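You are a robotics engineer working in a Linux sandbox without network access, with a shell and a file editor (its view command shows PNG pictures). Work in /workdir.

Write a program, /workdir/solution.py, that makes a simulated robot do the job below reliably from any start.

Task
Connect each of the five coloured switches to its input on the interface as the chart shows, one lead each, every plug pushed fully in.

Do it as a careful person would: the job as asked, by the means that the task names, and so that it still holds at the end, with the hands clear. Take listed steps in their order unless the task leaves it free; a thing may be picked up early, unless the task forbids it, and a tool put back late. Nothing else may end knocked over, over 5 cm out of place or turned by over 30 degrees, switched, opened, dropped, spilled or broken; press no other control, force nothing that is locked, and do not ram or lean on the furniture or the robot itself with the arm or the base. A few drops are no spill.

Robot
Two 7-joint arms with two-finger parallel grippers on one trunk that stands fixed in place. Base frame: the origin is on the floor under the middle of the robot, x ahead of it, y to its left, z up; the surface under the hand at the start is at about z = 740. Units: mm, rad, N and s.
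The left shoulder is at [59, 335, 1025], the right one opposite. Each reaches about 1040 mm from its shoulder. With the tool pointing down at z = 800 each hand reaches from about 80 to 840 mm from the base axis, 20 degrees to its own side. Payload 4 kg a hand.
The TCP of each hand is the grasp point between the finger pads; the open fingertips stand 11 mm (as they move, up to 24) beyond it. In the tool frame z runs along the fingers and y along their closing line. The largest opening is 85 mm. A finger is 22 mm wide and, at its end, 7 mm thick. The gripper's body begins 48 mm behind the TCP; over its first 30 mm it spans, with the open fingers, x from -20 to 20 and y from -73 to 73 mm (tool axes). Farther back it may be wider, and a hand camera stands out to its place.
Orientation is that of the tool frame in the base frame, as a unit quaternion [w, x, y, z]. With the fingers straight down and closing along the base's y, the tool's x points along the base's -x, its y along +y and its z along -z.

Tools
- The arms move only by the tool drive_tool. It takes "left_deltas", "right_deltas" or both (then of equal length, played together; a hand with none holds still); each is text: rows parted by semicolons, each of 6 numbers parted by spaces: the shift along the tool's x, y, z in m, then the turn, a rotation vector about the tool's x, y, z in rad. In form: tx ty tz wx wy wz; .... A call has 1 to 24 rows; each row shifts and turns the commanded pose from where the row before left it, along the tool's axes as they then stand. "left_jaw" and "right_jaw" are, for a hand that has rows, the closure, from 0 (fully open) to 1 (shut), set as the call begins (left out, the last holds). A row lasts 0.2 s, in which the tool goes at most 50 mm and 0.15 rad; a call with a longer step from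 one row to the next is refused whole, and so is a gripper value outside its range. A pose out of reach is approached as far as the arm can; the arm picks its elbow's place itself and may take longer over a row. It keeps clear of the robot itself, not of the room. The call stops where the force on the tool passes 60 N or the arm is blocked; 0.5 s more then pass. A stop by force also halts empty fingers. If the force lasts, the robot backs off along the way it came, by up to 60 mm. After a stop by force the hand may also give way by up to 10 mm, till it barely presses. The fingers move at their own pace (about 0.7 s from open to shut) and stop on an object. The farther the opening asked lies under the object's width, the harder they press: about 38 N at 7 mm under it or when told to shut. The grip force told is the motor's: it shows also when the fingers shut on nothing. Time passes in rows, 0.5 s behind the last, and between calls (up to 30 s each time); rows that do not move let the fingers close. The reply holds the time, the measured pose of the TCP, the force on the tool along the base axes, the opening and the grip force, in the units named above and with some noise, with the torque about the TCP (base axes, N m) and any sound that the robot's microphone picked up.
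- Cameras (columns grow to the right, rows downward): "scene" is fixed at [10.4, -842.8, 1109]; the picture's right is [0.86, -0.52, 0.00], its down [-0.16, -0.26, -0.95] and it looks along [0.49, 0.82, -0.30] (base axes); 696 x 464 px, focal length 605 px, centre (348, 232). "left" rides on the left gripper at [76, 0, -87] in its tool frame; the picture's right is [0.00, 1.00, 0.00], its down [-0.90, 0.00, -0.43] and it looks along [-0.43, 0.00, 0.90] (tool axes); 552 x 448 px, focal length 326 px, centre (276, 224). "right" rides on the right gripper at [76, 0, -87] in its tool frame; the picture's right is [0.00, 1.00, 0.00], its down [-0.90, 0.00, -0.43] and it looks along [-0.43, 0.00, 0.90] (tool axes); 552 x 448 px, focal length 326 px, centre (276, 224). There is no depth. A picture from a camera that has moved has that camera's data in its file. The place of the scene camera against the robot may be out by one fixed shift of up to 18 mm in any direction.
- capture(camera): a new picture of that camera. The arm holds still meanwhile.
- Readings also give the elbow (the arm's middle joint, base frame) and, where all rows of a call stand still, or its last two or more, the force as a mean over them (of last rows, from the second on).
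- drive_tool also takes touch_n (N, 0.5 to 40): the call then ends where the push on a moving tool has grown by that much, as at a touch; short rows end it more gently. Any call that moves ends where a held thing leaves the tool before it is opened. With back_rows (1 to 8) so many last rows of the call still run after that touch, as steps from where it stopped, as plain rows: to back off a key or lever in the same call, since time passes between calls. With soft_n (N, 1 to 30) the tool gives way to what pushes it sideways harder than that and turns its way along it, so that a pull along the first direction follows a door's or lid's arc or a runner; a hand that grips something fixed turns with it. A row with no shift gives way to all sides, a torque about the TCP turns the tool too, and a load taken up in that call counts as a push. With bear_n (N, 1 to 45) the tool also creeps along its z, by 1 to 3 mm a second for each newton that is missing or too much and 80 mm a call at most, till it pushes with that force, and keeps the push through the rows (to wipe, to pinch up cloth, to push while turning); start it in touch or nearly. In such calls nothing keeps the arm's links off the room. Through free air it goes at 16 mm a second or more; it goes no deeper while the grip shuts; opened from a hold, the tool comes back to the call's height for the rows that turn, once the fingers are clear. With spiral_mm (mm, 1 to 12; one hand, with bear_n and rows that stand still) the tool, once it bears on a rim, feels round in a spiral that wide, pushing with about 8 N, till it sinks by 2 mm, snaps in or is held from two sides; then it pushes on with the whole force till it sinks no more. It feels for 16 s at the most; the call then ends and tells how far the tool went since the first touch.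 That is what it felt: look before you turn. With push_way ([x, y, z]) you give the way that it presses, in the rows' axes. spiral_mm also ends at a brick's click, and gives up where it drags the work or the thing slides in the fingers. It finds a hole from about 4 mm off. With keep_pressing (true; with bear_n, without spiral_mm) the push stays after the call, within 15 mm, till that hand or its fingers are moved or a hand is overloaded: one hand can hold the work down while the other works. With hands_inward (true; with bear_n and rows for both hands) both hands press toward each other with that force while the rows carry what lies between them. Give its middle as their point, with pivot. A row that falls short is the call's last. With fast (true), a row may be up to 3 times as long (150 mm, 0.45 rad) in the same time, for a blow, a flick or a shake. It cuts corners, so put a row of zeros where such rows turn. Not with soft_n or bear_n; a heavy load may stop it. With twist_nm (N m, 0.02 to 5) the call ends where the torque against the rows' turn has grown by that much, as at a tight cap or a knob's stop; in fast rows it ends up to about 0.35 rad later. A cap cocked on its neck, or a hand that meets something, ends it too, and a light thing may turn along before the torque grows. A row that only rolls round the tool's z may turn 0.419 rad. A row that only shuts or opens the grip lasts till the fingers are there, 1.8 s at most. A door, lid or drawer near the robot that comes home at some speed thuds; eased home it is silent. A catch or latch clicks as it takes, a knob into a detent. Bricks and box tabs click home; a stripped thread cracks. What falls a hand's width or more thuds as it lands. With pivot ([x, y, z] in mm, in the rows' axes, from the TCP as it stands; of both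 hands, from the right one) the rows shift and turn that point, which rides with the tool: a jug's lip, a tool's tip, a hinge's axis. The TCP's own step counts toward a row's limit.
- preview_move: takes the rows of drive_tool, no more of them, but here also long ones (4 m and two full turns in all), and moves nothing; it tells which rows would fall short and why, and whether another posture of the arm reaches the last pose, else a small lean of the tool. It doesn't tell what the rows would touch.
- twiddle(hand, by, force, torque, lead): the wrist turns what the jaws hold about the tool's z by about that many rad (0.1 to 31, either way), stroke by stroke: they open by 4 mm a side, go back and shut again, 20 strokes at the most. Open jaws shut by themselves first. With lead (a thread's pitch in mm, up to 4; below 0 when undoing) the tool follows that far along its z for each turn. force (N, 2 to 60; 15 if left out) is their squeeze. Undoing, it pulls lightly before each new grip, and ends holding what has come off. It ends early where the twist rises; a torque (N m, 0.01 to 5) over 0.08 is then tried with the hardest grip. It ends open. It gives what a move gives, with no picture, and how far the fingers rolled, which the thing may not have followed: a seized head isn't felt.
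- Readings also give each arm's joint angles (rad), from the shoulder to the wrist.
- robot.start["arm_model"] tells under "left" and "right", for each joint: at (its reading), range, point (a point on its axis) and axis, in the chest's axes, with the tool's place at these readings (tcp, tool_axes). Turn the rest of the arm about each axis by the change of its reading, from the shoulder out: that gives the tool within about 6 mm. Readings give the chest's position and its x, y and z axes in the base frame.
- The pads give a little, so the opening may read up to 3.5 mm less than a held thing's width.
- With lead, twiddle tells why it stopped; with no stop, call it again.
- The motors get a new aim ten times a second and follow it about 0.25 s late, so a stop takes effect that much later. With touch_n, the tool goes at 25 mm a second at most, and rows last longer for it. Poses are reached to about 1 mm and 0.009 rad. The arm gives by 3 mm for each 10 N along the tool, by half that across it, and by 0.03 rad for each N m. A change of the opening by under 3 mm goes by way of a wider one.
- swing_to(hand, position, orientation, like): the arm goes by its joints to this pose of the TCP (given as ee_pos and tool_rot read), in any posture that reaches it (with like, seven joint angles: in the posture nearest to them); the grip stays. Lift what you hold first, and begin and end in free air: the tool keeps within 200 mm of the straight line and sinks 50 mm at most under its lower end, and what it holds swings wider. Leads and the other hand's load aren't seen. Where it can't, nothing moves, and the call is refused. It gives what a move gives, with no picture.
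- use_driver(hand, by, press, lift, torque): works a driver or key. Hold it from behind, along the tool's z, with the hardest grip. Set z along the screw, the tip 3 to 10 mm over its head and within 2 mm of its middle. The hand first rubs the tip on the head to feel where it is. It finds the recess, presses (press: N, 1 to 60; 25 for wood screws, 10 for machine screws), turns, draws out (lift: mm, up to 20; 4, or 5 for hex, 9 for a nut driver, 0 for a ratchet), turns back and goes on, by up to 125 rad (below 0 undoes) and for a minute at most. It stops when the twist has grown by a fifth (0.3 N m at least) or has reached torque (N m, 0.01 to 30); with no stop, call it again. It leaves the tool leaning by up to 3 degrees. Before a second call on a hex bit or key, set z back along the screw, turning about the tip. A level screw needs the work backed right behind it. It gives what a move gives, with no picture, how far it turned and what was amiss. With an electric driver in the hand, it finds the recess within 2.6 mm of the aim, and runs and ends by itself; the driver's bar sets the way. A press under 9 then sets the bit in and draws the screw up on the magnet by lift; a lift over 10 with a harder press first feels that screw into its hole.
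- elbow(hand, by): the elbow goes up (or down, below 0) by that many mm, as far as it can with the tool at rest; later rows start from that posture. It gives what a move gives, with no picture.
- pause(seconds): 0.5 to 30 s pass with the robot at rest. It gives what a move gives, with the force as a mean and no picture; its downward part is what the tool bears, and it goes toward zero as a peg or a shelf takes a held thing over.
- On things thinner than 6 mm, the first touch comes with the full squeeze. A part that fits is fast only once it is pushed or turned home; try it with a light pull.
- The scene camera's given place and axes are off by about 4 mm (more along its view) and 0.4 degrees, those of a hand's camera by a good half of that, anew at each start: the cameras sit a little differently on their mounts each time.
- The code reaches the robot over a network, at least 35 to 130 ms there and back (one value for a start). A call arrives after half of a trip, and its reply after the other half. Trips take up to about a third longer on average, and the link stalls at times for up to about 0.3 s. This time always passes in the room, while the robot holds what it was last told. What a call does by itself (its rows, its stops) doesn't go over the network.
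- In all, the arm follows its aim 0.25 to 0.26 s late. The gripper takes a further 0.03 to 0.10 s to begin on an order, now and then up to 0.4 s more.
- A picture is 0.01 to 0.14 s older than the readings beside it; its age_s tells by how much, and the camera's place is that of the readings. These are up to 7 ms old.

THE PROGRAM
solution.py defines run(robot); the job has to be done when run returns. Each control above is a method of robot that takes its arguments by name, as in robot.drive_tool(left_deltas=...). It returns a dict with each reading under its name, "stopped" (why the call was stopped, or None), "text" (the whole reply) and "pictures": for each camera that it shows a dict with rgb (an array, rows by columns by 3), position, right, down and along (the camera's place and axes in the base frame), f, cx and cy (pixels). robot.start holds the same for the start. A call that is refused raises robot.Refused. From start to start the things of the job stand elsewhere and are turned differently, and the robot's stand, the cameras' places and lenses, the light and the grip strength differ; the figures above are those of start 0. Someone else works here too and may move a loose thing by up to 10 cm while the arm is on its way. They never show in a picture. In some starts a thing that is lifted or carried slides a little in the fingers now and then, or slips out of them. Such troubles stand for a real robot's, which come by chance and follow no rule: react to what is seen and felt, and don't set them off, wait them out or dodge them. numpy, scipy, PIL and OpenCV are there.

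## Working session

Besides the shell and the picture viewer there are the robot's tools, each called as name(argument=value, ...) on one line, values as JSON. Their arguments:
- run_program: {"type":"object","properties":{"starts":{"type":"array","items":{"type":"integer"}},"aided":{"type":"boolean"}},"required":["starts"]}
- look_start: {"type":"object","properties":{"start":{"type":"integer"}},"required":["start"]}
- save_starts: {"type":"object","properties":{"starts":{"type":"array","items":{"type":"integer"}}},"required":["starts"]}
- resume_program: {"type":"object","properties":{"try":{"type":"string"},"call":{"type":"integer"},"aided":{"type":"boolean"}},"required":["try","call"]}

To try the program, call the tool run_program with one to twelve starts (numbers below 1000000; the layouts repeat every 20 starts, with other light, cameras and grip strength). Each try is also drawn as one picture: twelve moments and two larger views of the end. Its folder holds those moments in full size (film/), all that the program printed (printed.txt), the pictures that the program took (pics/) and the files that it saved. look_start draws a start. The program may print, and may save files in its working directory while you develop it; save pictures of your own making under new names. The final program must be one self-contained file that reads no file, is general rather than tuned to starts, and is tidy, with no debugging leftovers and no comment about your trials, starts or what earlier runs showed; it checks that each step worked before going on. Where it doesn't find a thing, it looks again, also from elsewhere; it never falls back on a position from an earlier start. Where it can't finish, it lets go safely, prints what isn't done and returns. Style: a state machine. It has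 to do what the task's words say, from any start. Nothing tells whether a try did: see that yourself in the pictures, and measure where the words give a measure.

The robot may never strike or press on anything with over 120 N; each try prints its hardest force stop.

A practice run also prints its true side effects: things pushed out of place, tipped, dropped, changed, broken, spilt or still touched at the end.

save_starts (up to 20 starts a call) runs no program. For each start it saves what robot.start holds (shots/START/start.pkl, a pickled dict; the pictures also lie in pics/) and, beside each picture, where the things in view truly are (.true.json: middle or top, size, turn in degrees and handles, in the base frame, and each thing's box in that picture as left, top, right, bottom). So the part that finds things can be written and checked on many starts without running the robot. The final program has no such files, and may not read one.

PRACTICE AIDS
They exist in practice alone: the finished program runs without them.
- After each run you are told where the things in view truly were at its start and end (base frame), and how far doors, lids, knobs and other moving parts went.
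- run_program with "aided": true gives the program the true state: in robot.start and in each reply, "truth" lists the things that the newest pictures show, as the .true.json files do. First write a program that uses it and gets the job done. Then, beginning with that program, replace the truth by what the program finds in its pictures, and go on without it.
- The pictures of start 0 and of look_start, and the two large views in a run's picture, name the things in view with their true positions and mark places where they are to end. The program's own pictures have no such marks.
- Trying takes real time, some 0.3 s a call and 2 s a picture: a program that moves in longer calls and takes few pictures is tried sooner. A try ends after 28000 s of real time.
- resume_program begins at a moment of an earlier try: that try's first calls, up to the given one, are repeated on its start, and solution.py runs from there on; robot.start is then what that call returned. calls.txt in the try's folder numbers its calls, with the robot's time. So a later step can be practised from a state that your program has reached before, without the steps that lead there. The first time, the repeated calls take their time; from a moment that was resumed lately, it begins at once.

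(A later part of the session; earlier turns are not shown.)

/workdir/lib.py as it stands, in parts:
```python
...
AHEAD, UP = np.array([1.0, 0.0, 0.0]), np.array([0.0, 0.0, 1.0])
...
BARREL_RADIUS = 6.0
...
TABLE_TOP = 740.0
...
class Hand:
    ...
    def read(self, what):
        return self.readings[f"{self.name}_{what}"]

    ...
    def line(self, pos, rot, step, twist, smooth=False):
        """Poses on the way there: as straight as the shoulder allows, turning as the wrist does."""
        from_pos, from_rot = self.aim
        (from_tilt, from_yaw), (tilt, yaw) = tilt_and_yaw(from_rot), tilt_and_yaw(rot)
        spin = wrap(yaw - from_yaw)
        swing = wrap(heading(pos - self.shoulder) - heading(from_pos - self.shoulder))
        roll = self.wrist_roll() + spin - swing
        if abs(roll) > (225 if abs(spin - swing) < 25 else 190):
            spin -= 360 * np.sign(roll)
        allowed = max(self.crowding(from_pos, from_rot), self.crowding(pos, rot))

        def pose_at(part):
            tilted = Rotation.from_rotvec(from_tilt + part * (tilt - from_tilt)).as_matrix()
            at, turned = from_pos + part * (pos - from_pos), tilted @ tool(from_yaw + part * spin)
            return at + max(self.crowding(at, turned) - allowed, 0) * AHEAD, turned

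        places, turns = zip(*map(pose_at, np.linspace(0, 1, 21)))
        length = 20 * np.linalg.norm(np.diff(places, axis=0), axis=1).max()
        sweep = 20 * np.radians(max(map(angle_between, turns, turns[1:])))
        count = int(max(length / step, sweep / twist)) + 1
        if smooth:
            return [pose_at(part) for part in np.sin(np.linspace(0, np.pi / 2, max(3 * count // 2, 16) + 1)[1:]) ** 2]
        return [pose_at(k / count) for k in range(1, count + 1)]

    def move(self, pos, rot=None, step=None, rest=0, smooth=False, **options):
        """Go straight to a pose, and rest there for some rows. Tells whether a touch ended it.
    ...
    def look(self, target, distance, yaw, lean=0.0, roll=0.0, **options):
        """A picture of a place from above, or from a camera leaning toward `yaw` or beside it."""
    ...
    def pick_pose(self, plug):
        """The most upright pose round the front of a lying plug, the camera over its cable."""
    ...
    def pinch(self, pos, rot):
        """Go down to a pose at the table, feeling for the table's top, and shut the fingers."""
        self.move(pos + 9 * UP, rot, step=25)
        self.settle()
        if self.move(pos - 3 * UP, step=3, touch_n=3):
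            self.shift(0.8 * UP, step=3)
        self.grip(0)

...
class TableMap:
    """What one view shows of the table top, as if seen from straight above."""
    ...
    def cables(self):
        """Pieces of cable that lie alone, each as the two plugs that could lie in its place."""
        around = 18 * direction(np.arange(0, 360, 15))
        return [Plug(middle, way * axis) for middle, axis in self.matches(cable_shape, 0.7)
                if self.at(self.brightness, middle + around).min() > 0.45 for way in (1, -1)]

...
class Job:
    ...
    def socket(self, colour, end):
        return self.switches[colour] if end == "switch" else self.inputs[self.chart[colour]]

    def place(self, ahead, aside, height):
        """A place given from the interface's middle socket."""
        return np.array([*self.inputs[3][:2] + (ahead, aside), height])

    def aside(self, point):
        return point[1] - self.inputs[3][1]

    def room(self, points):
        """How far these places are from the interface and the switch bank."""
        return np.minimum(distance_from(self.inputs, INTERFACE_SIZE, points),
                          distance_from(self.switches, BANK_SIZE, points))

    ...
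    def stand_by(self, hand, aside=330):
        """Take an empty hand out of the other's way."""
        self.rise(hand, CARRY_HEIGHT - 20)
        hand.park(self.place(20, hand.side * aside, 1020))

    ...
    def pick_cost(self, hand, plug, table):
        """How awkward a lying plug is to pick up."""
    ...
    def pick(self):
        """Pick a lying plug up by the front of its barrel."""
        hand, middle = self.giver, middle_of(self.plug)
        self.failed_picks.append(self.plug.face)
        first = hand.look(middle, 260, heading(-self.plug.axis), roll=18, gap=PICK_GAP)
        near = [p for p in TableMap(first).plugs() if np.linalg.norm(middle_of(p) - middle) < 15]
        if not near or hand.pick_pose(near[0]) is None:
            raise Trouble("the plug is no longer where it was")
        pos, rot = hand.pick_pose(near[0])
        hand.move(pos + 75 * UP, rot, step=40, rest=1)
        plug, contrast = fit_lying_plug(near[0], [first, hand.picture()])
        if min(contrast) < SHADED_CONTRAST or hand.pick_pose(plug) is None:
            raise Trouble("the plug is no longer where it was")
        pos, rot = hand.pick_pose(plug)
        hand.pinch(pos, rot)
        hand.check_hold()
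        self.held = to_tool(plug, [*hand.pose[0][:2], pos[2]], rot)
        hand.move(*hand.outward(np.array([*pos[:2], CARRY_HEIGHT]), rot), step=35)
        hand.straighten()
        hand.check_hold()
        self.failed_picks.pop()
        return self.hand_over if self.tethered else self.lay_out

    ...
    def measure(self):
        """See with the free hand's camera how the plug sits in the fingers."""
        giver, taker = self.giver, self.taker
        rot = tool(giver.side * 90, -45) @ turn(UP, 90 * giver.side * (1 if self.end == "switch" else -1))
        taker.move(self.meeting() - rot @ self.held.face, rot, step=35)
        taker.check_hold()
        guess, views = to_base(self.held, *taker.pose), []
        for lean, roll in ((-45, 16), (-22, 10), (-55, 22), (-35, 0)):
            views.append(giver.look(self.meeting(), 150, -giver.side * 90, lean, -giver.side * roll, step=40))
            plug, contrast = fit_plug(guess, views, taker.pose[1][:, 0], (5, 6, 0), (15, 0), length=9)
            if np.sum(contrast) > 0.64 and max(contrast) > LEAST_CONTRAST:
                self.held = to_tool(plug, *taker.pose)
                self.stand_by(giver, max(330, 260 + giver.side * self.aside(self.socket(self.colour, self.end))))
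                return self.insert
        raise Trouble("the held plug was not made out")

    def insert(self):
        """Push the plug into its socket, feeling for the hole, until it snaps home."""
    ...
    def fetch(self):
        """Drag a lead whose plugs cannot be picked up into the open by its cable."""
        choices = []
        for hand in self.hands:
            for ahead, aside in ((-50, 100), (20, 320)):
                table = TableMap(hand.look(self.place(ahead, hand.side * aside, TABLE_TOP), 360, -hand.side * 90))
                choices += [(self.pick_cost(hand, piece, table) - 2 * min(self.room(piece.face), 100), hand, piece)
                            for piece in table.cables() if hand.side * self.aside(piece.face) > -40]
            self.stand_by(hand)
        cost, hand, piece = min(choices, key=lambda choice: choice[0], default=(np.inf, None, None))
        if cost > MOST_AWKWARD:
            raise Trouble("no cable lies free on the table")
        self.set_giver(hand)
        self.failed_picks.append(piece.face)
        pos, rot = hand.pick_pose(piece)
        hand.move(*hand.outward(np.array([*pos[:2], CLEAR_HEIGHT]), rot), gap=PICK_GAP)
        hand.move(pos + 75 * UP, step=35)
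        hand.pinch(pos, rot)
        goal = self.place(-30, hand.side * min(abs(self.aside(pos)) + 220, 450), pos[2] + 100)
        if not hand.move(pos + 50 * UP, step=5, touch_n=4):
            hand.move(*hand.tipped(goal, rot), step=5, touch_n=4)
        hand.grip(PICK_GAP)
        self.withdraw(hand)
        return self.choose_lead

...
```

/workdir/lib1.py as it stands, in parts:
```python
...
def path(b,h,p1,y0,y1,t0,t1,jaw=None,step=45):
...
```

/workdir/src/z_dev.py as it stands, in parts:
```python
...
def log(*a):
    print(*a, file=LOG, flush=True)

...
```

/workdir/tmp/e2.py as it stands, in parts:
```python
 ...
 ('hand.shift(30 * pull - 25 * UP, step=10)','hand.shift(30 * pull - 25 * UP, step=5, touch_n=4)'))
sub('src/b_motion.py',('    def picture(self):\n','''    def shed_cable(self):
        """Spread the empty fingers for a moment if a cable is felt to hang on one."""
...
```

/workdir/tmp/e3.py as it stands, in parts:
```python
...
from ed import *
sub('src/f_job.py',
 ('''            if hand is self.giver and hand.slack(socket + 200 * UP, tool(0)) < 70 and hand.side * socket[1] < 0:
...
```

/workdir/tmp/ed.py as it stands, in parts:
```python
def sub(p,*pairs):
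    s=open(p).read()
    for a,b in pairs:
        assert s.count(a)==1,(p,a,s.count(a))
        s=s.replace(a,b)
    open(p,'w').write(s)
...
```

View /workdir/tmp/v.png

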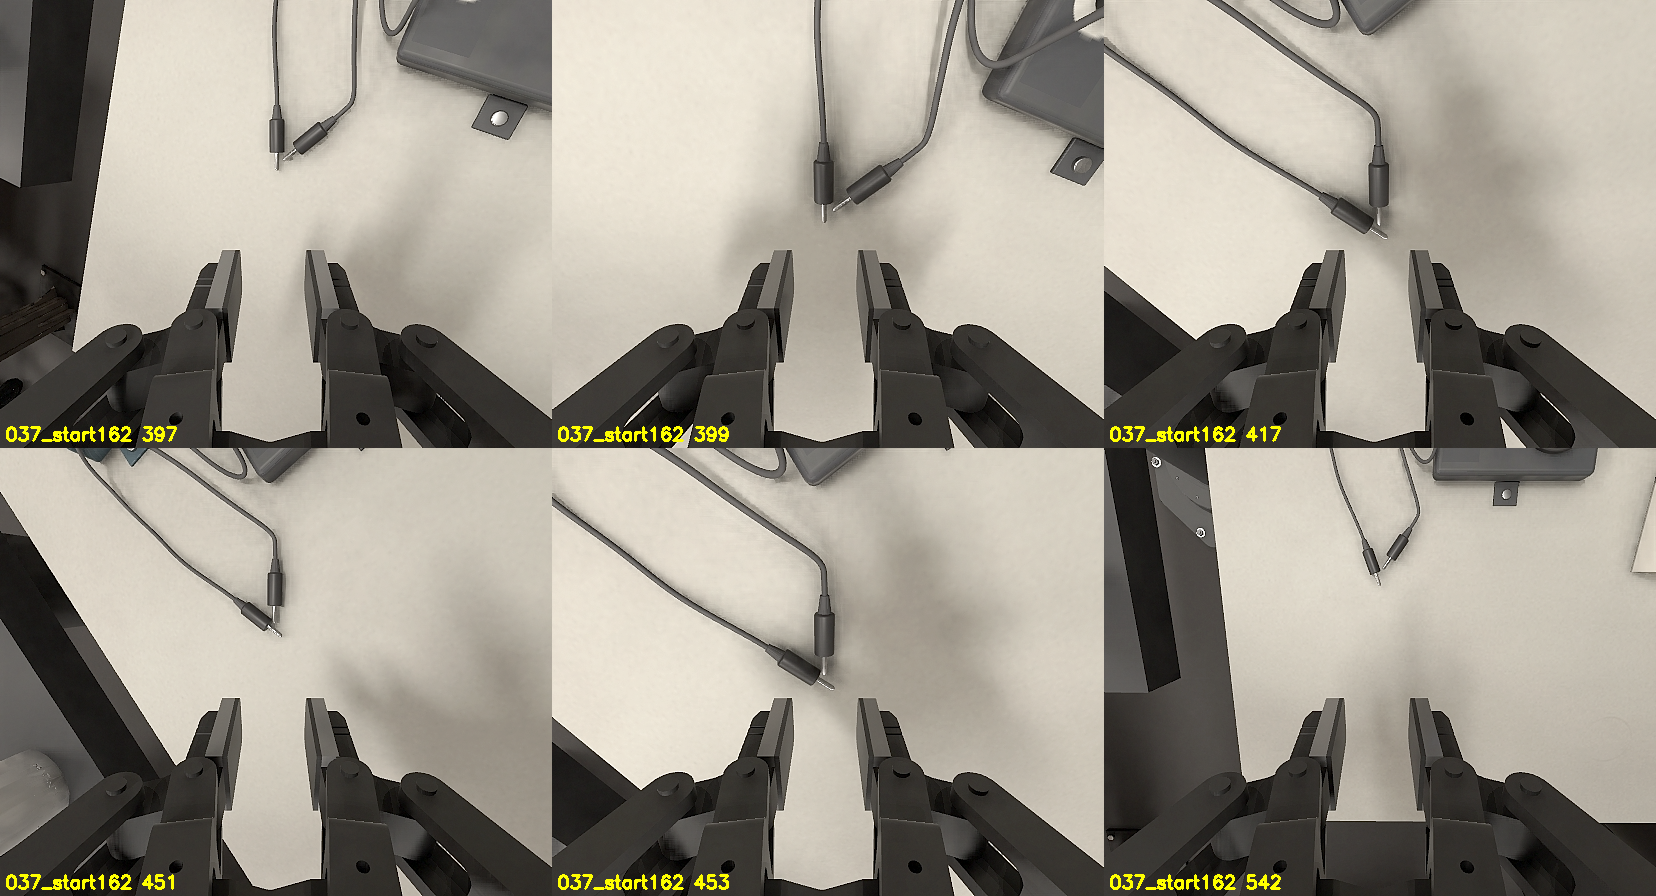

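```bash
cd /workdir && python - <<'E'
import sys; sys.path.insert(0,'tmp')
from ed import sub
sub('src/b_motion.py',
 ("        self.move(pos + 9 * UP, rot, step=25)\n", "        self.move(pos + (2 * BARREL_RADIUS + 6) * UP, rot, step=25)     # another plug may lie beside it\n"),
 ("""            return [pose_at(part) for part in np.sin(np.linspace(0, np.pi / 2, max(3 * count // 2, 16) + 1)[1:]) ** 2]
""", """            phases = np.linspace(0, np.pi / 2, max(3 * count // 2, 16) + 1)[1:]
            return [pose_at(part) for part in np.sin(phases) ** 2]
"""))
sub('src/f_job.py',
 ("""        pos, rot = hand.pick_pose(plug)
        hand.pinch(pos, rot)
""", """        pos, rot = hand.pick_pose(plug)
        self.failed_picks.append(plug.face)         # a grip that fails counts twice
        hand.pinch(pos, rot)
"""),
 ("        self.failed_picks.pop()\n", "        del self.failed_picks[-2:]\n"),
 ("""                self.stand_by(giver, max(330, 260 + giver.side * self.aside(self.socket(self.colour, self.end))))
""", """                beside = giver.side * self.aside(self.socket(self.colour, self.end))
                self.stand_by(giver, max(330, 260 + beside))
"""),
 ("""                table = TableMap(hand.look(self.place(ahead, hand.side * aside, TABLE_TOP), 360, -hand.side * 90))
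                choices += [(self.pick_cost(hand, piece, table) - 2 * min(self.room(piece.face), 100), hand, piece)
                            for piece in table.cables() if hand.side * self.aside(piece.face) > -40]
""", """                target = self.place(ahead, hand.side * aside, TABLE_TOP)
                table = TableMap(hand.look(target, 360, -hand.side * 90))
                for piece in table.cables():
                    if hand.side * self.aside(piece.face) > -40:
                        cost = self.pick_cost(hand, piece, table) - 2 * min(self.room(piece.face), 100)
                        choices.append((cost, hand, piece))
"""))
E
./build.sh z_dev.py; awk 'length>110' lib.py; python tmp/s3.py 037 | grep -E '##|!!|FEEL|UNPL|<|NOSNAP' | grep -v '^CHOOSE@[0-9]* red/in@[0-9]* t[0-9]*c.[0-9]* .*the right hand does not hold the plug' | cut -c1-260
```

```text
## 037_start160
CHOOSE@104 blue/in@108 t0c.43 hand@123 t0c.65 inse@134 !!ht [368.1  20.1 921. ] !!'the right hand does not hold the plug') RECOVE@137
FIND_O@280 green/sw@284 t0c.49 hand@293 !!t [379.9 102.6 932.3] !!'the left hand does not hold the plug') RECOVE@296
FIND_O@302 !!'the loose end of the green lead cannot be picked up') RECOVE@308 UNPLUG@312 <[319] heard: pop> PUT_DO@319
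## 037_start161
FIND_O@143 blue/sw@147 t1c.50 hand@157 !!ht [380.1 163.2 946.4] t15c.71 inse@167 push[-0. -0.1 0.9]-5.9 H4.8g6.1
CHOOSE@275 yellow/in@283 t0c.49 !!ht [ 431.9 -257.3  920. ] !!'the right hand does not hold the plug') RECOVE@294
CHOOSE@298 yellow/in@302 t1c.48 !!'the right hand does not hold the plug') RECOVE@310
## 037_start162
FIND_O@322 yellow/sw@326 t0c.54 hand@335 !!t [ 379.1 -103.4  946.2] t12c.49 t12c.50 inse@348 push[0.8 -1. 0.8]-13.7 H1.7g8.6
CHOOSE@497 !!'no free lead was found') RECOVE@505
CHOOSE@509 !!'no free lead was found') RECOVE@529
## 037_start163
CHOOSE@19 white/in@23 t0c.51 !!t [ 407.1  520.5 1205.9] !!'the left hand does not hold the plug') RECOVE@38
FIND_O@505 red/sw@510 t1c.48 hand@520 !!t [379.   -3.5 944.9] t1c.14 t3c-0.01 t3c-0.02 t5c-0.29 !!'the held plug was not made out') RECOVE@536
## 037_start164
FIND_O@67 white/sw@73 t1c.45 hand@81 !!ht [381.1  64.  945.7] t9c.04 t7c.01 t6c.02 t2c-0.02 !!'the held plug was not made out') RECOVE@98
FIND_O@368 yellow/sw@372 t1c.46 hand@382 !!ht [ 378.6 -145.5  934.6] !!'the right hand does not hold the plug') RECOVE@386
FIND_O@392 !!'the loose end of the yellow lead cannot be picked up') RECOVE@398 UNPLUG@402 <[409] heard: pop> PUT_DO@409
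## 037_start167
FIND_O@64 white/sw@68 t1c.41 hand@77 !!ht [380.5 113.4 946.8] t8c.01 t14c-0.02 t8c-0.11 t6c.00 !!'the held plug was not made out') RECOVE@93
FIND_O@99 white/sw@105 !!'the plug is no longer where it was') RECOVE@107
FIND_O@112 !!'the loose end of the white lead cannot be picked up') RECOVE@118 UNPLUG@122 <[129] heard: pop> PUT_DO@129
CHOOSE@397 yellow/in@405 t1c.50 hand@420 t1c.61 t0c.60 inse@432 !!t [363.4  -9.7 920.6] !!'the left hand does not hold the plug') RECOVE@434
## 037_start169
FIND_O@233 green/sw@237 t0c.48 hand@246 !!t [428.2 204.5 935. ] !!'the left hand does not hold the plug') RECOVE@249
CHOOSE@444 CABLE-0.1 red/in@458 !!'the plug is no longer where it was') RECOVE@460
## 037_start171
FIND_O@146 CABLE3.0 blue/sw@162 t0c.50 hand@171 !!t [379.5 153.3 933.4] !!'the left hand does not hold the plug') RECOVE@174
CHOOSE@443 CABLE-6.4 red/in@457 !!'the plug is no longer where it was') RECOVE@459
```

run_program(starts=[165,166,168,172,174,177,181,184], aided=true)

```text
start 165: the program ran to its end; ended at 1287 s after 690 calls; force stops 0; side effects: none; picture: runs/038_start165/film.png
truly, at the start (base frame, mm): jack lead middle [661.0, 313.0, 742.0]; jack plug middle [570.0, 391.0, 746.0], turned 49.0 degrees; jack plug middle [550.0, 356.0, 746.0], turned 34.0 degrees; jack lead middle [517.0, 319.0, 742.0]; jack plug middle [396.0, 332.0, 746.0], turned 97.0 degrees; jack plug middle [407.0, 294.0, 746.0], turned 83.0 degrees; jack lead middle [575.0, 233.0, 742.0]; jack plug middle [456.0, 230.0, 746.0], turned 91.0 degrees; jack plug middle [464.0, 190.0, 746.0], turned 65.0 degrees; jack lead middle [578.0, -313.0, 754.0]; jack plug middle [470.0, -278.0, 746.0], turned 57.0 degrees; jack plug middle [461.0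, -317.0, 746.0], turned -86.0 degrees; jack lead middle [637.0, -393.0, 742.0]; jack plug middle [520.0, -413.0, 746.0], turned 99.0 degrees; jack plug middle [533.0, -451.0, 746.0], turned 74.0 degrees; blue access switch middle [642.0, -155.0, 780.0], slid to -0.0 (shut 0.0, open 3.0)
truly, at the end (base frame, mm): jack lead middle [544.0, -18.0, 795.0]; jack plug middle [558.0, -70.0, 775.0], turned -121.0 degrees; jack plug middle [464.0, 10.0, 785.0], turned 178.0 degrees; jack lead middle [537.0, -98.0, 794.0]; jack plug middle [558.0, -155.0, 775.0], turned -91.0 degrees; jack plug middle [464.0, -30.0, 785.0], turned 175.0 degrees; jack lead middle [540.0, -155.0, 803.0]; jack plug middle [558.0, -240.0, 775.0], turned -108.0 degrees; jack plug middle [464.0, -70.0, 785.0], turned 177.0 degrees; jack lead middle [469.0, -19.0, 825.0]; jack plug middle [464.0, -150.0, 785.0], turned -12.0 degrees; jack plug middle [558.0, 100.0, 775.0], turned 53.0 degrees; jack lead middle [543.0, -68.0, 803.0]; jack plug middle [464.0, -110.0, 785.0], turned 179.0 degrees; jack plug middle [558.0, 15.0, 775.0], turned 117.0 degrees; white access switch middle [642.0, -240.0, 780.0], slid to -0.0 (shut 0.0, open 3.0)
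truly, parts that move: blue access switch slides from 0 (shut) to 3 (open) mm: -0 at the start, -0 to -0 on the way, -0 at the end; yellow access switch slides from 0 (shut) to 3 (open) mm: -0 at the start, -0 to -0 on the way, -0 at the end; white access switch slides from 0 (shut) to 3 (open) mm: -0 at the start, -0 to -0 on the way, -0 at the end; red access switch slides from 0 (shut) to 3 (open) mm: -0 at the start, -0 to -0 on the way, -0 at the end; green access switch slides from 0 (shut) to 3 (open) mm: -0 at the start, -0 to -0 on the way, -0 at the end
chart: {'green': 1, 'blue': 2, 'white': 3, 'yellow': 4, 'red': 5}
insert: the left hand does not hold the plug
find_other_end: the loose end of the yellow lead cannot be picked up
insert: the plug did not go home
insert: the plug did not go home
lay_out: the left hand does not hold the plug
all five switches are connected
seated 10 calls 686 real 2224

start 166: the program ran to its end; ended at 922 s after 516 calls; force stops 0; side effects: none; picture: runs/038_start166/film.png
truly, at the start (base frame, mm): jack lead middle [564.0, 276.0, 742.0]; jack plug middle [445.0, 284.0, 746.0], turned 86.0 degrees; jack plug middle [450.0, 244.0, 746.0], turned 60.0 degrees; jack lead middle [406.0, 317.0, 742.0]; jack plug middle [288.0, 338.0, 746.0], turned 79.0 degrees; jack plug middle [288.0, 298.0, 746.0], turned 54.0 degrees; jack lead middle [515.0, 178.0, 742.0]; jack plug middle [415.0, 192.0, 746.0], turned 49.0 degrees; jack plug middle [397.0, 156.0, 746.0], turned 42.0 degrees; jack lead middle [370.0, -265.0, 742.0]; jack plug middle [261.0, -219.0, 746.0], turned 93.0 degrees; jack plug middle [273.0, -257.0, 746.0], turned 90.0 degrees; jack lead middle [564.0, -464.0, 742.0]; jack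 plug middle [455.0, -415.0, 746.0], turned 65.0 degrees; jack plug middle [445.0, -453.0, 746.0], turned 40.0 degrees; red access switch middle [542.0, 100.0, 780.0], slid to -0.0 (shut 0.0, open 3.0)
truly, at the end (base frame, mm): jack lead middle [396.0, -183.0, 791.0]; jack plug middle [458.0, -240.0, 775.0], turned -80.0 degrees; jack plug middle [364.0, -70.0, 785.0], turned -176.0 degrees; jack lead middle [460.0, 5.0, 792.0]; jack plug middle [364.0, 10.0, 785.0], turned 153.0 degrees; jack plug middle [458.0, -70.0, 775.0], turned -109.0 degrees; jack lead middle [382.0, -133.0, 810.0]; jack plug middle [458.0, -155.0, 774.0], turned 27.0 degrees; jack plug middle [364.0, -30.0, 785.0], turned 163.0 degrees; jack lead middle [432.0, -43.0, 807.0]; jack plug middle [364.0, -110.0, 785.0], turned -172.0 degrees; jack plug middle [458.0, 15.0, 775.0], turned -159.0 degrees; jack lead middle [411.0, -39.0, 817.0]; jack plug middle [364.0, -150.0, 785.0], turned -172.0 degrees; jack plug middle [458.0, 100.0, 775.0], turned 174.0 degrees; red access switch middle [542.0, 100.0, 780.0], slid to -0.0 (shut 0.0, open 3.0)
truly, parts that move: red access switch slides from 0 (shut) to 3 (open) mm: -0 at the start, -0 to -0 on the way, -0 at the end; white access switch slides from 0 (shut) to 3 (open) mm: -0 at the start, -0 to -0 on the way, -0 at the end; yellow access switch slides from 0 (shut) to 3 (open) mm: -0 at the start, -0 to -0 on the way, -0 at the end; blue access switch slides from 0 (shut) to 3 (open) mm: -0 at the start, -0 to -0 on the way, -0 at the end; green access switch slides from 0 (shut) to 3 (open) mm: -0 at the start, -0 to -0 on the way, -0 at the end
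chart: {'green': 1, 'blue': 2, 'white': 3, 'yellow': 4, 'red': 5}
insert: the right hand does not hold the plug
lay_out: the right hand does not hold the plug
all five switches are connected
seated 10 calls 512 real 1662

start 168: the program ran to its end; ended at 902 s after 516 calls; force stops 0; side effects: none; picture: runs/038_start168/film.png
truly, at the start (base frame, mm): jack lead middle [549.0, 322.0, 742.0]; jack plug middle [442.0, 374.0, 746.0], turned 64.0 degrees; jack plug middle [431.0, 335.0, 746.0], turned 38.0 degrees; jack lead middle [426.0, 174.0, 742.0]; jack plug middle [337.0, 253.0, 746.0], turned 48.0 degrees; jack plug middle [316.0, 219.0, 746.0], turned 29.0 degrees; jack lead middle [467.0, 134.0, 743.0]; jack plug middle [362.0, 168.0, 746.0], turned 53.0 degrees; jack plug middle [345.0, 132.0, 746.0], turned 42.0 degrees; jack lead middle [544.0, -453.0, 742.0]; jack plug middle [448.0, -383.0, 746.0], turned 53.0 degrees; jack plug middle [430.0, -419.0, 746.0], turned 28.0 degrees; jack lead middle [593.0, -562.0, 742.0]; jack plug middle [504.0, -482.0, 746.0], turned 47.0 degrees; jack plug middle [483.0, -516.0, 746.0], turned 22.0 degrees; red access switch middle [592.0, 50.0, 780.0], slid to -0.0 (shut 0.0, open 3.0)
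truly, at the end (base frame, mm): jack lead middle [465.0, -56.0, 788.0]; jack plug middle [508.0, -120.0, 775.0], turned -121.0 degrees; jack plug middle [414.0, -40.0, 784.0], turned -180.0 degrees; jack lead middle [440.0, -117.0, 804.0]; jack plug middle [508.0, -205.0, 775.0], turned 165.0 degrees; jack plug middle [414.0, -80.0, 785.0], turned 179.0 degrees; jack lead middle [459.0, -213.0, 791.0]; jack plug middle [508.0, -290.0, 775.0], turned -179.0 degrees; jack plug middle [414.0, -120.0, 785.0], turned 177.0 degrees; jack lead middle [488.0, -118.0, 792.0]; jack plug middle [508.0, -35.0, 775.0], turned 129.0 degrees; jack plug middle [414.0, -160.0, 785.0], turned -179.0 degrees; jack lead middle [445.0, -93.0, 818.0]; jack plug middle [414.0, -200.0, 785.0], turned -179.0 degrees; jack plug middle [508.0, 50.0, 775.0], turned 150.0 degrees; red access switch middle [592.0, 50.0, 780.0], slid to -0.0 (shut 0.0, open 3.0)
truly, parts that move: red access switch slides from 0 (shut) to 3 (open) mm: -0 at the start, -0 to -0 on the way, -0 at the end; blue access switch slides from 0 (shut) to 3 (open) mm: -0 at the start, -0 to -0 on the way, -0 at the end; yellow access switch slides from 0 (shut) to 3 (open) mm: -0 at the start, -0 to -0 on the way, -0 at the end; white access switch slides from 0 (shut) to 3 (open) mm: -0 at the start, -0 to -0 on the way, -0 at the end; green access switch slides from 0 (shut) to 3 (open) mm: -0 at the start, -0 to -0 on the way, -0 at the end
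chart: {'green': 1, 'blue': 2, 'white': 3, 'yellow': 4, 'red': 5}
lay_out: the left hand does not hold the plug
hand_over: the right hand does not hold the plug
all five switches are connected
seated 10 calls 512 real 1527

start 172: the program ran to its end; ended at 1186 s after 665 calls; force stops 0; side effects: none; picture: runs/038_start172/film.png
truly, at the start (base frame, mm): jack lead middle [530.0, 464.0, 742.0]; jack plug middle [413.0, 486.0, 746.0], turned 79.0 degrees; jack plug middle [413.0, 446.0, 746.0], turned 53.0 degrees; jack lead middle [483.0, 400.0, 742.0]; jack plug middle [363.0, 410.0, 746.0], turned -20.0 degrees; jack plug middle [369.0, 370.0, 746.0], turned 33.0 degrees; jack lead middle [568.0, 341.0, 742.0]; jack plug middle [446.0, 340.0, 746.0], turned -70.0 degrees; jack plug middle [458.0, 302.0, 746.0], turned 98.0 degrees; jack lead middle [514.0, -264.0, 742.0]; jack plug middle [402.0, -222.0, 746.0], turned 68.0 degrees; jack plug middle [395.0, -261.0, 746.0], turned 49.0 degrees; jack lead middle [401.0, -297.0, 742.0]; jack plug middle [280.0, -304.0, 746.0], turned 111.0 degrees; jack plug middle [303.0, -337.0, 746.0], turned 104.0 degrees; blue access switch middle [542.0, -55.0, 780.0], slid to -0.0 (shut 0.0, open 3.0)
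truly, at the end (base frame, mm): jack lead middle [426.0, 44.0, 791.0]; jack plug middle [458.0, 30.0, 774.0], turned -136.0 degrees; jack plug middle [364.0, 110.0, 785.0], turned 169.0 degrees; jack lead middle [415.0, -35.0, 792.0]; jack plug middle [458.0, -55.0, 775.0], turned -15.0 degrees; jack plug middle [364.0, 70.0, 785.0], turned -170.0 degrees; jack lead middle [383.0, -79.0, 799.0]; jack plug middle [364.0, 30.0, 785.0], turned -178.0 degrees; jack plug middle [458.0, -140.0, 775.0], turned 150.0 degrees; jack lead middle [387.0, 32.0, 822.0]; jack plug middle [364.0, -10.0, 785.0], turned -69.0 degrees; jack plug middle [458.0, 115.0, 775.0], turned -148.0 degrees; jack lead middle [403.0, 82.0, 828.0]; jack plug middle [458.0, 200.0, 775.0], turned -150.0 degrees; jack plug middle [364.0, -50.0, 785.0], turned 177.0 degrees; white access switch middle [542.0, -140.0, 780.0], slid to -0.0 (shut 0.0, open 3.0)
truly, parts that move: blue access switch slides from 0 (shut) to 3 (open) mm: -0 at the start, -0 to -0 on the way, -0 at the end; green access switch slides from 0 (shut) to 3 (open) mm: -0 at the start, -0 to -0 on the way, -0 at the end; yellow access switch slides from 0 (shut) to 3 (open) mm: -0 at the start, -0 to -0 on the way, -0 at the end; white access switch slides from 0 (shut) to 3 (open) mm: -0 at the start, -0 to -0 on the way, -0 at the end; red access switch slides from 0 (shut) to 3 (open) mm: -0 at the start, -0 to -0 on the way, -0 at the end
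chart: {'green': 1, 'blue': 2, 'white': 3, 'yellow': 4, 'red': 5}
hand_over: the left hand does not hold the plug
find_other_end: the loose end of the yellow lead cannot be picked up
hand_over: the right hand does not hold the plug
find_other_end: the loose end of the yellow lead cannot be picked up
all five switches are connected
seated 10 calls 661 real 2054

start 174: the program ran to its end; ended at 2126 s after 1080 calls; force stops 0; side effects: sw lead5 b is still touched; sw lead5 is still touched; picture: runs/038_start174/film.png
truly, at the start (base frame, mm): jack lead middle [437.0, 505.0, 742.0]; jack plug middle [318.0, 515.0, 746.0], turned 84.0 degrees; jack plug middle [322.0, 475.0, 746.0], turned 59.0 degrees; jack lead middle [507.0, 436.0, 742.0]; jack plug middle [390.0, 414.0, 746.0], turned 100.0 degrees; jack plug middle [404.0, 376.0, 746.0], turned 75.0 degrees; jack lead middle [490.0, 267.0, 742.0]; jack plug middle [399.0, 275.0, 746.0], turned 39.0 degrees; jack plug middle [377.0, 242.0, 746.0], turned 37.0 degrees; jack lead middle [433.0, -253.0, 742.0]; jack plug middle [321.0, -210.0, 746.0], turned 69.0 degrees; jack plug middle [314.0, -250.0, 746.0], turned 43.0 degrees; jack lead middle [591.0, -428.0, 742.0]; jack plug middle [488.0, -368.0, 746.0], turned 59.0 degrees; jack plug middle [474.0, -406.0, 746.0], turned 34.0 degrees; white access switch middle [592.0, -140.0, 780.0], slid to -0.0 (shut 0.0, open 3.0)
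truly, at the end (base frame, mm): jack lead middle [466.0, 62.0, 806.0]; jack plug middle [508.0, 200.0, 775.0], turned -142.0 degrees; jack plug middle [414.0, -50.0, 785.0], turned 92.0 degrees; jack lead middle [489.0, 2.0, 794.0]; jack plug middle [508.0, -55.0, 775.0], turned -120.0 degrees; jack plug middle [414.0, 70.0, 785.0], turned -179.0 degrees; jack lead middle [483.0, -58.0, 800.0]; jack plug middle [508.0, -140.0, 774.0], turned 157.0 degrees; jack plug middle [414.0, 30.0, 785.0], turned 176.0 degrees; jack lead middle [450.0, 25.0, 809.0]; jack plug middle [414.0, -10.0, 785.0], turned 170.0 degrees; jack plug middle [508.0, 115.0, 774.0], turned 147.0 degrees; jack lead middle [440.0, 122.0, 812.0]; jack plug middle [405.0, 150.0, 780.0], turned 163.0 degrees; jack plug middle [414.0, 110.0, 785.0], turned 8.0 degrees; yellow access switch middle [592.0, 115.0, 780.0], slid to -0.0 (shut 0.0, open 3.0)
truly, parts that move: white access switch slides from 0 (shut) to 3 (open) mm: -0 at the start, -0 to -0 on the way, -0 at the end; green access switch slides from 0 (shut) to 3 (open) mm: -0 at the start, -0 to -0 on the way, -0 at the end; yellow access switch slides from 0 (shut) to 3 (open) mm: -0 at the start, -0 to -0 on the way, -0 at the end; blue access switch slides from 0 (shut) to 3 (open) mm: -0 at the start, -0 to -0 on the way, -0 at the end; red access switch slides from 0 (shut) to 3 (open) mm: -0 at the start, -0 to -0 on the way, -0 at the end
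chart: {'green': 1, 'blue': 2, 'white': 3, 'yellow': 4, 'red': 5}
insert: the right hand does not hold the plug
find_other_end: the loose end of the green lead cannot be picked up
insert: the plug did not go home
insert: the plug did not go home
find_other_end: the loose end of the yellow lead cannot be picked up
find_other_end: the loose end of the red lead cannot be picked up
hand_over: the right hand does not hold the plug
find_other_end: the loose end of the green lead cannot be picked up
hand_over: the right hand does not hold the plug
find_other_end: the loose end of the green lead cannot be picked up
find_other_end: the loose end of the green lead cannot be picked up
find_other_end: the loose end of the green lead cannot be picked up
lay_out: the left hand does not hold the plug
insert: the plug did not go home
not done: the green lead's input plug is not fully in; the green lead's switch plug is not fully in
seated 8 calls 1076 real 3910

start 177: the program ran to its end; ended at 880 s after 487 calls; force stops 0; side effects: none; picture: runs/038_start177/film.png
truly, at the start (base frame, mm): jack lead middle [595.0, 237.0, 742.0]; jack plug middle [482.0, 276.0, 746.0], turned 70.0 degrees; jack plug middle [476.0, 236.0, 746.0], turned 45.0 degrees; jack lead middle [424.0, 139.0, 742.0]; jack plug middle [317.0, 147.0, 746.0], turned 61.0 degrees; jack plug middle [306.0, 108.0, 746.0], turned 57.0 degrees; jack lead middle [424.0, 61.0, 742.0]; jack plug middle [343.0, 51.0, 746.0], turned 43.0 degrees; jack plug middle [324.0, 16.0, 746.0], turned 37.0 degrees; jack lead middle [543.0, -382.0, 742.0]; jack plug middle [431.0, -335.0, 746.0], turned 74.0 degrees; jack plug middle [426.0, -375.0, 746.0], turned 68.0 degrees; jack lead middle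 [436.0, -399.0, 742.0]; jack plug middle [334.0, -350.0, 746.0], turned 101.0 degrees; jack plug middle [354.0, -384.0, 746.0], turned 83.0 degrees; red access switch middle [592.0, 50.0, 780.0], slid to -0.0 (shut 0.0, open 3.0)
truly, at the end (base frame, mm): jack lead middle [466.0, -52.0, 789.0]; jack plug middle [508.0, -120.0, 775.0], turned -136.0 degrees; jack plug middle [414.0, -40.0, 785.0], turned 170.0 degrees; jack lead middle [437.0, -239.0, 784.0]; jack plug middle [508.0, -290.0, 775.0], turned 14.0 degrees; jack plug middle [414.0, -120.0, 784.0], turned 169.0 degrees; jack lead middle [494.0, -106.0, 789.0]; jack plug middle [414.0, -80.0, 785.0], turned 170.0 degrees; jack plug middle [508.0, -205.0, 775.0], turned 174.0 degrees; jack lead middle [446.0, -89.0, 820.0]; jack plug middle [414.0, -200.0, 785.0], turned 179.0 degrees; jack plug middle [508.0, 50.0, 775.0], turned 140.0 degrees; jack lead middle [504.0, -125.0, 799.0]; jack plug middle [414.0, -160.0, 785.0], turned 180.0 degrees; jack plug middle [508.0, -35.0, 775.0], turned -170.0 degrees; red access switch middle [592.0, 50.0, 780.0], slid to -0.0 (shut 0.0, open 3.0)
truly, parts that move: red access switch slides from 0 (shut) to 3 (open) mm: -0 at the start, -0 to -0 on the way, -0 at the end; white access switch slides from 0 (shut) to 3 (open) mm: -0 at the start, -0 to -0 on the way, -0 at the end; yellow access switch slides from 0 (shut) to 3 (open) mm: -0 at the start, -0 to -0 on the way, -0 at the end; blue access switch slides from 0 (shut) to 3 (open) mm: -0 at the start, -0 to -0 on the way, -0 at the end; green access switch slides from 0 (shut) to 3 (open) mm: -0 at the start, -0 to -0 on the way, -0 at the end
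chart: {'green': 1, 'blue': 2, 'white': 3, 'yellow': 4, 'red': 5}
hand_over: the left hand does not hold the plug
insert: the plug did not go home
all five switches are connected
seated 10 calls 483 real 1546

start 181: the program ran to its end; ended at 956 s after 533 calls; force stops 0; side effects: none; picture: runs/038_start181/film.png
truly, at the start (base frame, mm): jack lead middle [480.0, 496.0, 743.0]; jack plug middle [392.0, 577.0, 746.0], turned 56.0 degrees; jack plug middle [370.0, 544.0, 746.0], turned 55.0 degrees; jack lead middle [553.0, 465.0, 743.0]; jack plug middle [435.0, 448.0, 746.0], turned -88.0 degrees; jack plug middle [447.0, 409.0, 746.0], turned -67.0 degrees; jack lead middle [506.0, 317.0, 743.0]; jack plug middle [426.0, 303.0, 746.0], turned 44.0 degrees; jack plug middle [405.0, 268.0, 746.0], turned 19.0 degrees; jack lead middle [590.0, -248.0, 744.0]; jack plug middle [493.0, -176.0, 746.0], turned -126.0 degrees; jack plug middle [482.0, -205.0, 746.0], turned -121.0 degrees; jack lead middle [560.0, -233.0, 743.0]; jack plug middle [442.0, -254.0, 746.0], turned 106.0 degrees; jack plug middle [457.0, -292.0, 746.0], turned -68.0 degrees; white access switch middle [592.0, -90.0, 780.0], slid to -0.0 (shut 0.0, open 3.0)
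truly, at the end (base frame, mm): jack lead middle [469.0, 108.0, 781.0]; jack plug middle [414.0, 160.0, 785.0], turned 134.0 degrees; jack plug middle [508.0, 80.0, 775.0], turned 91.0 degrees; jack lead middle [488.0, 49.0, 794.0]; jack plug middle [508.0, -5.0, 775.0], turned -115.0 degrees; jack plug middle [414.0, 120.0, 785.0], turned -173.0 degrees; jack lead middle [466.0, 2.0, 786.0]; jack plug middle [508.0, -90.0, 775.0], turned 174.0 degrees; jack plug middle [414.0, 80.0, 785.0], turned 179.0 degrees; jack lead middle [462.0, 88.0, 822.0]; jack plug middle [508.0, 165.0, 774.0], turned -101.0 degrees; jack plug middle [414.0, 40.0, 785.0], turned -151.0 degrees; jack lead middle [446.0, 106.0, 817.0]; jack plug middle [414.0, 0.0, 785.0], turned -20.0 degrees; jack plug middle [508.0, 250.0, 775.0], turned 104.0 degrees; white access switch middle [592.0, -90.0, 780.0], slid to -0.0 (shut 0.0, open 3.0)
truly, parts that move: white access switch slides from 0 (shut) to 3 (open) mm: -0 at the start, -0 to -0 on the way, -0 at the end; blue access switch slides from 0 (shut) to 3 (open) mm: -0 at the start, -0 to -0 on the way, -0 at the end; yellow access switch slides from 0 (shut) to 3 (open) mm: -0 at the start, -0 to -0 on the way, -0 at the end; red access switch slides from 0 (shut) to 3 (open) mm: -0 at the start, -0 to -0 on the way, -0 at the end; green access switch slides from 0 (shut) to 3 (open) mm: -0 at the start, -0 to -0 on the way, -0 at the end
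chart: {'green': 1, 'blue': 2, 'white': 3, 'yellow': 4, 'red': 5}
insert: the right hand does not hold the plug
lay_out: the right hand does not hold the plug
all five switches are connected
seated 10 calls 529 real 1679

start 184: the program ran to its end; ended at 1224 s after 681 calls; force stops 0; side effects: none; picture: runs/038_start184/film.png
truly, at the start (base frame, mm): jack lead middle [378.0, 440.0, 742.0]; jack plug middle [259.0, 433.0, 746.0], turned 93.0 degrees; jack plug middle [268.0, 394.0, 746.0], turned 67.0 degrees; jack lead middle [529.0, 333.0, 742.0]; jack plug middle [411.0, 354.0, 746.0], turned 80.0 degrees; jack plug middle [411.0, 314.0, 746.0], turned 54.0 degrees; jack lead middle [435.0, 214.0, 743.0]; jack plug middle [385.0, 181.0, 746.0], turned 41.0 degrees; jack plug middle [363.0, 147.0, 746.0], turned 22.0 degrees; jack lead middle [522.0, -266.0, 744.0]; jack plug middle [400.0, -265.0, 746.0], turned 104.0 degrees; jack plug middle [418.0, -301.0, 746.0], turned 107.0 degrees; jack lead middle [544.0, -307.0, 742.0]; jack plug middle [437.0, -360.0, 746.0], turned 116.0 degrees; jack plug middle [461.0, -392.0, 746.0], turned 90.0 degrees; white access switch middle [542.0, -190.0, 780.0], slid to -0.0 (shut 0.0, open 3.0)
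truly, at the end (base frame, mm): jack lead middle [431.0, 3.0, 790.0]; jack plug middle [458.0, -20.0, 775.0], turned -153.0 degrees; jack plug middle [364.0, 60.0, 784.0], turned 178.0 degrees; jack lead middle [451.0, -16.0, 788.0]; jack plug middle [458.0, -105.0, 775.0], turned 76.0 degrees; jack plug middle [364.0, 20.0, 785.0], turned 86.0 degrees; jack lead middle [440.0, -102.0, 788.0]; jack plug middle [364.0, -20.0, 785.0], turned 169.0 degrees; jack plug middle [458.0, -190.0, 775.0], turned -166.0 degrees; jack lead middle [376.0, -11.0, 803.0]; jack plug middle [458.0, 65.0, 775.0], turned 173.0 degrees; jack plug middle [364.0, -60.0, 784.0], turned 103.0 degrees; jack lead middle [439.0, 18.0, 812.0]; jack plug middle [364.0, -100.0, 785.0], turned 178.0 degrees; jack plug middle [458.0, 150.0, 775.0], turned 129.0 degrees; red access switch middle [542.0, 150.0, 780.0], slid to -0.0 (shut 0.0, open 3.0)
truly, parts that move: white access switch slides from 0 (shut) to 3 (open) mm: -0 at the start, -0 to -0 on the way, -0 at the end; green access switch slides from 0 (shut) to 3 (open) mm: -0 at the start, -0 to -0 on the way, -0 at the end; yellow access switch slides from 0 (shut) to 3 (open) mm: -0 at the start, -0 to -0 on the way, -0 at the end; blue access switch slides from 0 (shut) to 3 (open) mm: -0 at the start, -0 to -0 on the way, -0 at the end; red access switch slides from 0 (shut) to 3 (open) mm: -0 at the start, -0 to -0 on the way, -0 at the end
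chart: {'green': 1, 'blue': 2, 'white': 3, 'yellow': 4, 'red': 5}
insert: the right hand does not hold the plug
find_other_end: the loose end of the blue lead cannot be picked up
measure: the held plug was not made out
find_other_end: the loose end of the yellow lead cannot be picked up
all five switches are connected
seated 10 calls 677 real 2099
```

```bash
cd /workdir && python tmp/s3.py 038_start174 | cut -c1-330; grep -n "== find_other_end\|== lay_out" runs/038_start174/log.txt | sed -E 's/held.*spot/spot/' | cut -c1-120
```

```text
## 038_start174
CHOOSE@20 white/in@24 t0c.51 hand@38 t1c.71 inse@49 push[0.2 -0.2 0.1]-5.9 H0.4g7.6
FIND_O@64 white/sw@68 t0c.53 hand@77 t0c.73 inse@87 push[-0.5 -0.2 0.4]-6.0 H0.6g7.5
CHOOSE@101 blue/in@105 t1c.55 hand@119 t1c.71 inse@129 push[0.6 -0.2 0.1]-5.7 H0.5g7.5
FIND_O@143 blue/sw@147 t0c.48 hand@157 t1c.74 inse@167 push[-0. -0.5 0.3]-6.0 H1.g7.8
CHOOSE@181 green/in@187 t1c.59 hand@201 t3c.71 inse@212 push[0.7 -0.5 -0.]-5.4 H0.7g7.6
FIND_O@226 CABLE-0.5 green/sw@240 t1c.52 hand@249 t1c.74 inse@259 !!ht [509.   30.2 920.6] !!'the right hand does not hold the plug') RECOVE@261
FIND_O@267 !!'the loose end of the green lead cannot be picked up') RECOVE@273 UNPLUG@277 <[284] heard: pop> PUT_DO@284
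CHOOSE@293 green/in@297 t0c.50 hand@311 t0c.71 inse@322 push[2. -1.2 2.2]NOSNAP-4.0 !!'the plug did not go home') RECOVE@325 t2c.70 inse@333 push[2.6 -1.3 1.9]NOSNAP-3.9 !!'the plug did not go home') RECOVE@336 PUT_DO@340
CHOOSE@349 yellow/in@357 t0c.52 hand@373 t5c.70 inse@383 push[-0.1 0.1 0.1]-5.8 H0.7g7.8
FIND_O@398 !!'the loose end of the yellow lead cannot be picked up') RECOVE@404 UNPLUG@408 <[414] heard: pop> PUT_DO@414
CHOOSE@423 yellow/in@427 t0c.53 hand@441 t1c.71 inse@451 push[-0. -0.5 0.1]-5.8 H0.6g7.6
FIND_O@465 yellow/sw@469 t1c.56 hand@479 t2c.75 inse@490 push[0.2 -0.6 0.]-5.5 H0.9g7.8
CHOOSE@504 red/in@508 t1c.51 hand@523 t1c.73 inse@533 push[-0.2 0.1 -0.2]-6.1 H0.8g7.8
FIND_O@547 !!'the loose end of the red lead cannot be picked up') RECOVE@553 UNPLUG@557 <[563] heard: pop> PUT_DO@563
CHOOSE@572 red/in@576 t0c.52 hand@591 t0c.71 inse@601 push[-0.3 0.1 0.3]-5.8 H0.6g7.6
FIND_O@615 red/sw@619 t0c.52 hand@628 t1c.60 t2c.56 inse@641 push[-0.2 -0.9 0.2]-6.1 H0.7g7.4
CHOOSE@655 green/in@659 t1c.56 hand@673 t0c.70 inse@683 push[0.5 -0.3 -0.3]-5.7 H0.6g7.6
FIND_O@698 green/sw@702 t1c.44 hand@710 !!ht [380.3 -93.8 931.4] !!'the right hand does not hold the plug') RECOVE@713
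FIND_O@719 !!'the loose end of the green lead cannot be picked up') RECOVE@725 UNPLUG@729 <[735] heard: pop> PUT_DO@735
CHOOSE@744 green/in@752 t1c.32 hand@766 !!'the right hand does not hold the plug') RECOVE@773 <[774] heard: thud>
CHOOSE@779 green/in@783 t0c.43 hand@798 t2c.70 inse@808 push[1. -0. -0.]-5.9 H0.8g7.7
FIND_O@822 !!'the loose end of the green lead cannot be picked up') RECOVE@828 UNPLUG@832 <[838] heard: pop> PUT_DO@838
CHOOSE@847 green/in@851 t0c.53 hand@866 t0c.71 inse@876 push[0.7 -0.1 0.1]-5.7 H1.g7.8
FIND_O@890 !!'the loose end of the green lead cannot be picked up') RECOVE@896 UNPLUG@900 <[906] heard: pop> PUT_DO@906
CHOOSE@915 green/in@919 t0c.55 hand@933 t1c.71 inse@943 push[0.7 -0.2 0.3]-5.9 H0.8g7.7
FIND_O@958 !!'the loose end of the green lead cannot be picked up') RECOVE@964 UNPLUG@968 <[974] heard: pop> PUT_DO@974
CHOOSE@983 green/in@987 t0c.43 <[996] left the> <[998] heard: thud> !!'the left hand does not hold the plug') RECOVE@999
CHOOSE@1003 green/in@1007 t0c.44 hand@1022 t20c.32 t26c.26 inse@1034 push[4.6 -1.6 -3.4]NOSNAP-26.3 !!'the plug did not go home') RECOVE@1038
CHOOSE@1044 green/in@1048 t1c.46 hand@1062 t1c.70 inse@1073 push[0.7 -0.1 0.3]-5.6
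42:== lay_out @33 real 118 white input spot None
81:== find_other_end @64 real 235 white switch spot [414.4 270.2 746. ]
148:== lay_out @114 real 375 blue input spot [414.4 270.2 746. ]
185:== find_other_end @143 real 482 blue switch spot [414.4 310.2 746. ]
255:== lay_out @196 real 625 green input spot [414.4 310.2 746. ]
293:== find_other_end @226 real 728 green switch spot [414.4 350.2 746. ]
347:== find_other_end @267 real 848 green switch spot [414.4 350.2 746. ]
397:== lay_out @306 real 973 green input spot None
478:== lay_out @367 real 1313 yellow input spot [354.4 340.2 746. ]
517:== find_other_end @398 real 1466 yellow switch spot [ 434.4 -249.8  746. ]
566:== lay_out @436 real 1599 yellow input spot None
603:== find_other_end @465 real 1723 yellow switch spot [ 354.4 -279.8  746. ]
672:== lay_out @517 real 1857 red input spot [ 354.4 -279.8  746. ]
710:== find_other_end @547 real 1983 red switch spot [ 414.4 -289.8  746. ]
759:== lay_out @585 real 2114 red input spot None
797:== find_other_end @615 real 2244 red switch spot [ 394.4 -269.8  746. ]
868:== lay_out @668 real 2430 green input spot [ 394.4 -269.8  746. ]
906:== find_other_end @698 real 2541 green switch spot [ 424.4 -199.8  746. ]
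936:== find_other_end @719 real 2595 green switch spot [ 424.4 -199.8  746. ]
989:== lay_out @761 real 2724 green input spot None
1029:== lay_out @792 real 2824 green input spot [474.4 350.2 746. ]
1067:== find_other_end @822 real 2938 green switch spot [404.4 350.2 746. ]
1117:== lay_out @861 real 3052 green input spot None
1154:== find_other_end @890 real 3189 green switch spot [434.4 290.2 746. ]
1203:== lay_out @928 real 3325 green input spot None
1241:== find_other_end @958 real 3454 green switch spot [364.4 350.2 746. ]
1291:== lay_out @997 real 3591 green input spot None
1318:== lay_out @1016 real 3632 green input spot None
1373:== lay_out @1057 real 3789 green input spot [444.4 320.2 746. ]
```

```bash
cd /workdir && cp tmp/ld.py /dev/null; cat tmp/ld.py | head -20; python - <<'E'
import re
L=open('/workdir/runs/038_start174/log.txt').read()
for at in (398,547,822,890,958):
    i=L.index(f'== find_other_end @{at}'); j=L.rindex('== lay_out',0,i)
    print(at, re.search(r'\[(\d+)\] capture',L[j:])[1], re.search(r'\[(\d+)\] capture',L[i:])[1])
E
```

```text
import sys,pickle,glob,numpy as np
sys.path.insert(0,'/workdir')
import lib
np.set_printoptions(precision=1,suppress=True,linewidth=170)
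class U(pickle.Unpickler):
    def find_class(s,m,n): return getattr(lib,n) if n in('Job','Hand','View','TableMap','Plug','Readings') else super().find_class(m,n)
def rundir(r): return glob.glob(f'/workdir/runs/{r}*')[0]
def snap(r,n): return U(open(f'{rundir(r)}/s{n:04d}.pkl','rb')).load()[0]
def view(r,n,job):
    cam,pic,_=pickle.load(open(f'{rundir(r)}/v{n:04d}.pkl','rb'))
    return lib.View(pic,[h for h in job.hands if h.name==cam][0])
398 371 400
547 521 549
822 796 824
890 864 892
958 931 960
```

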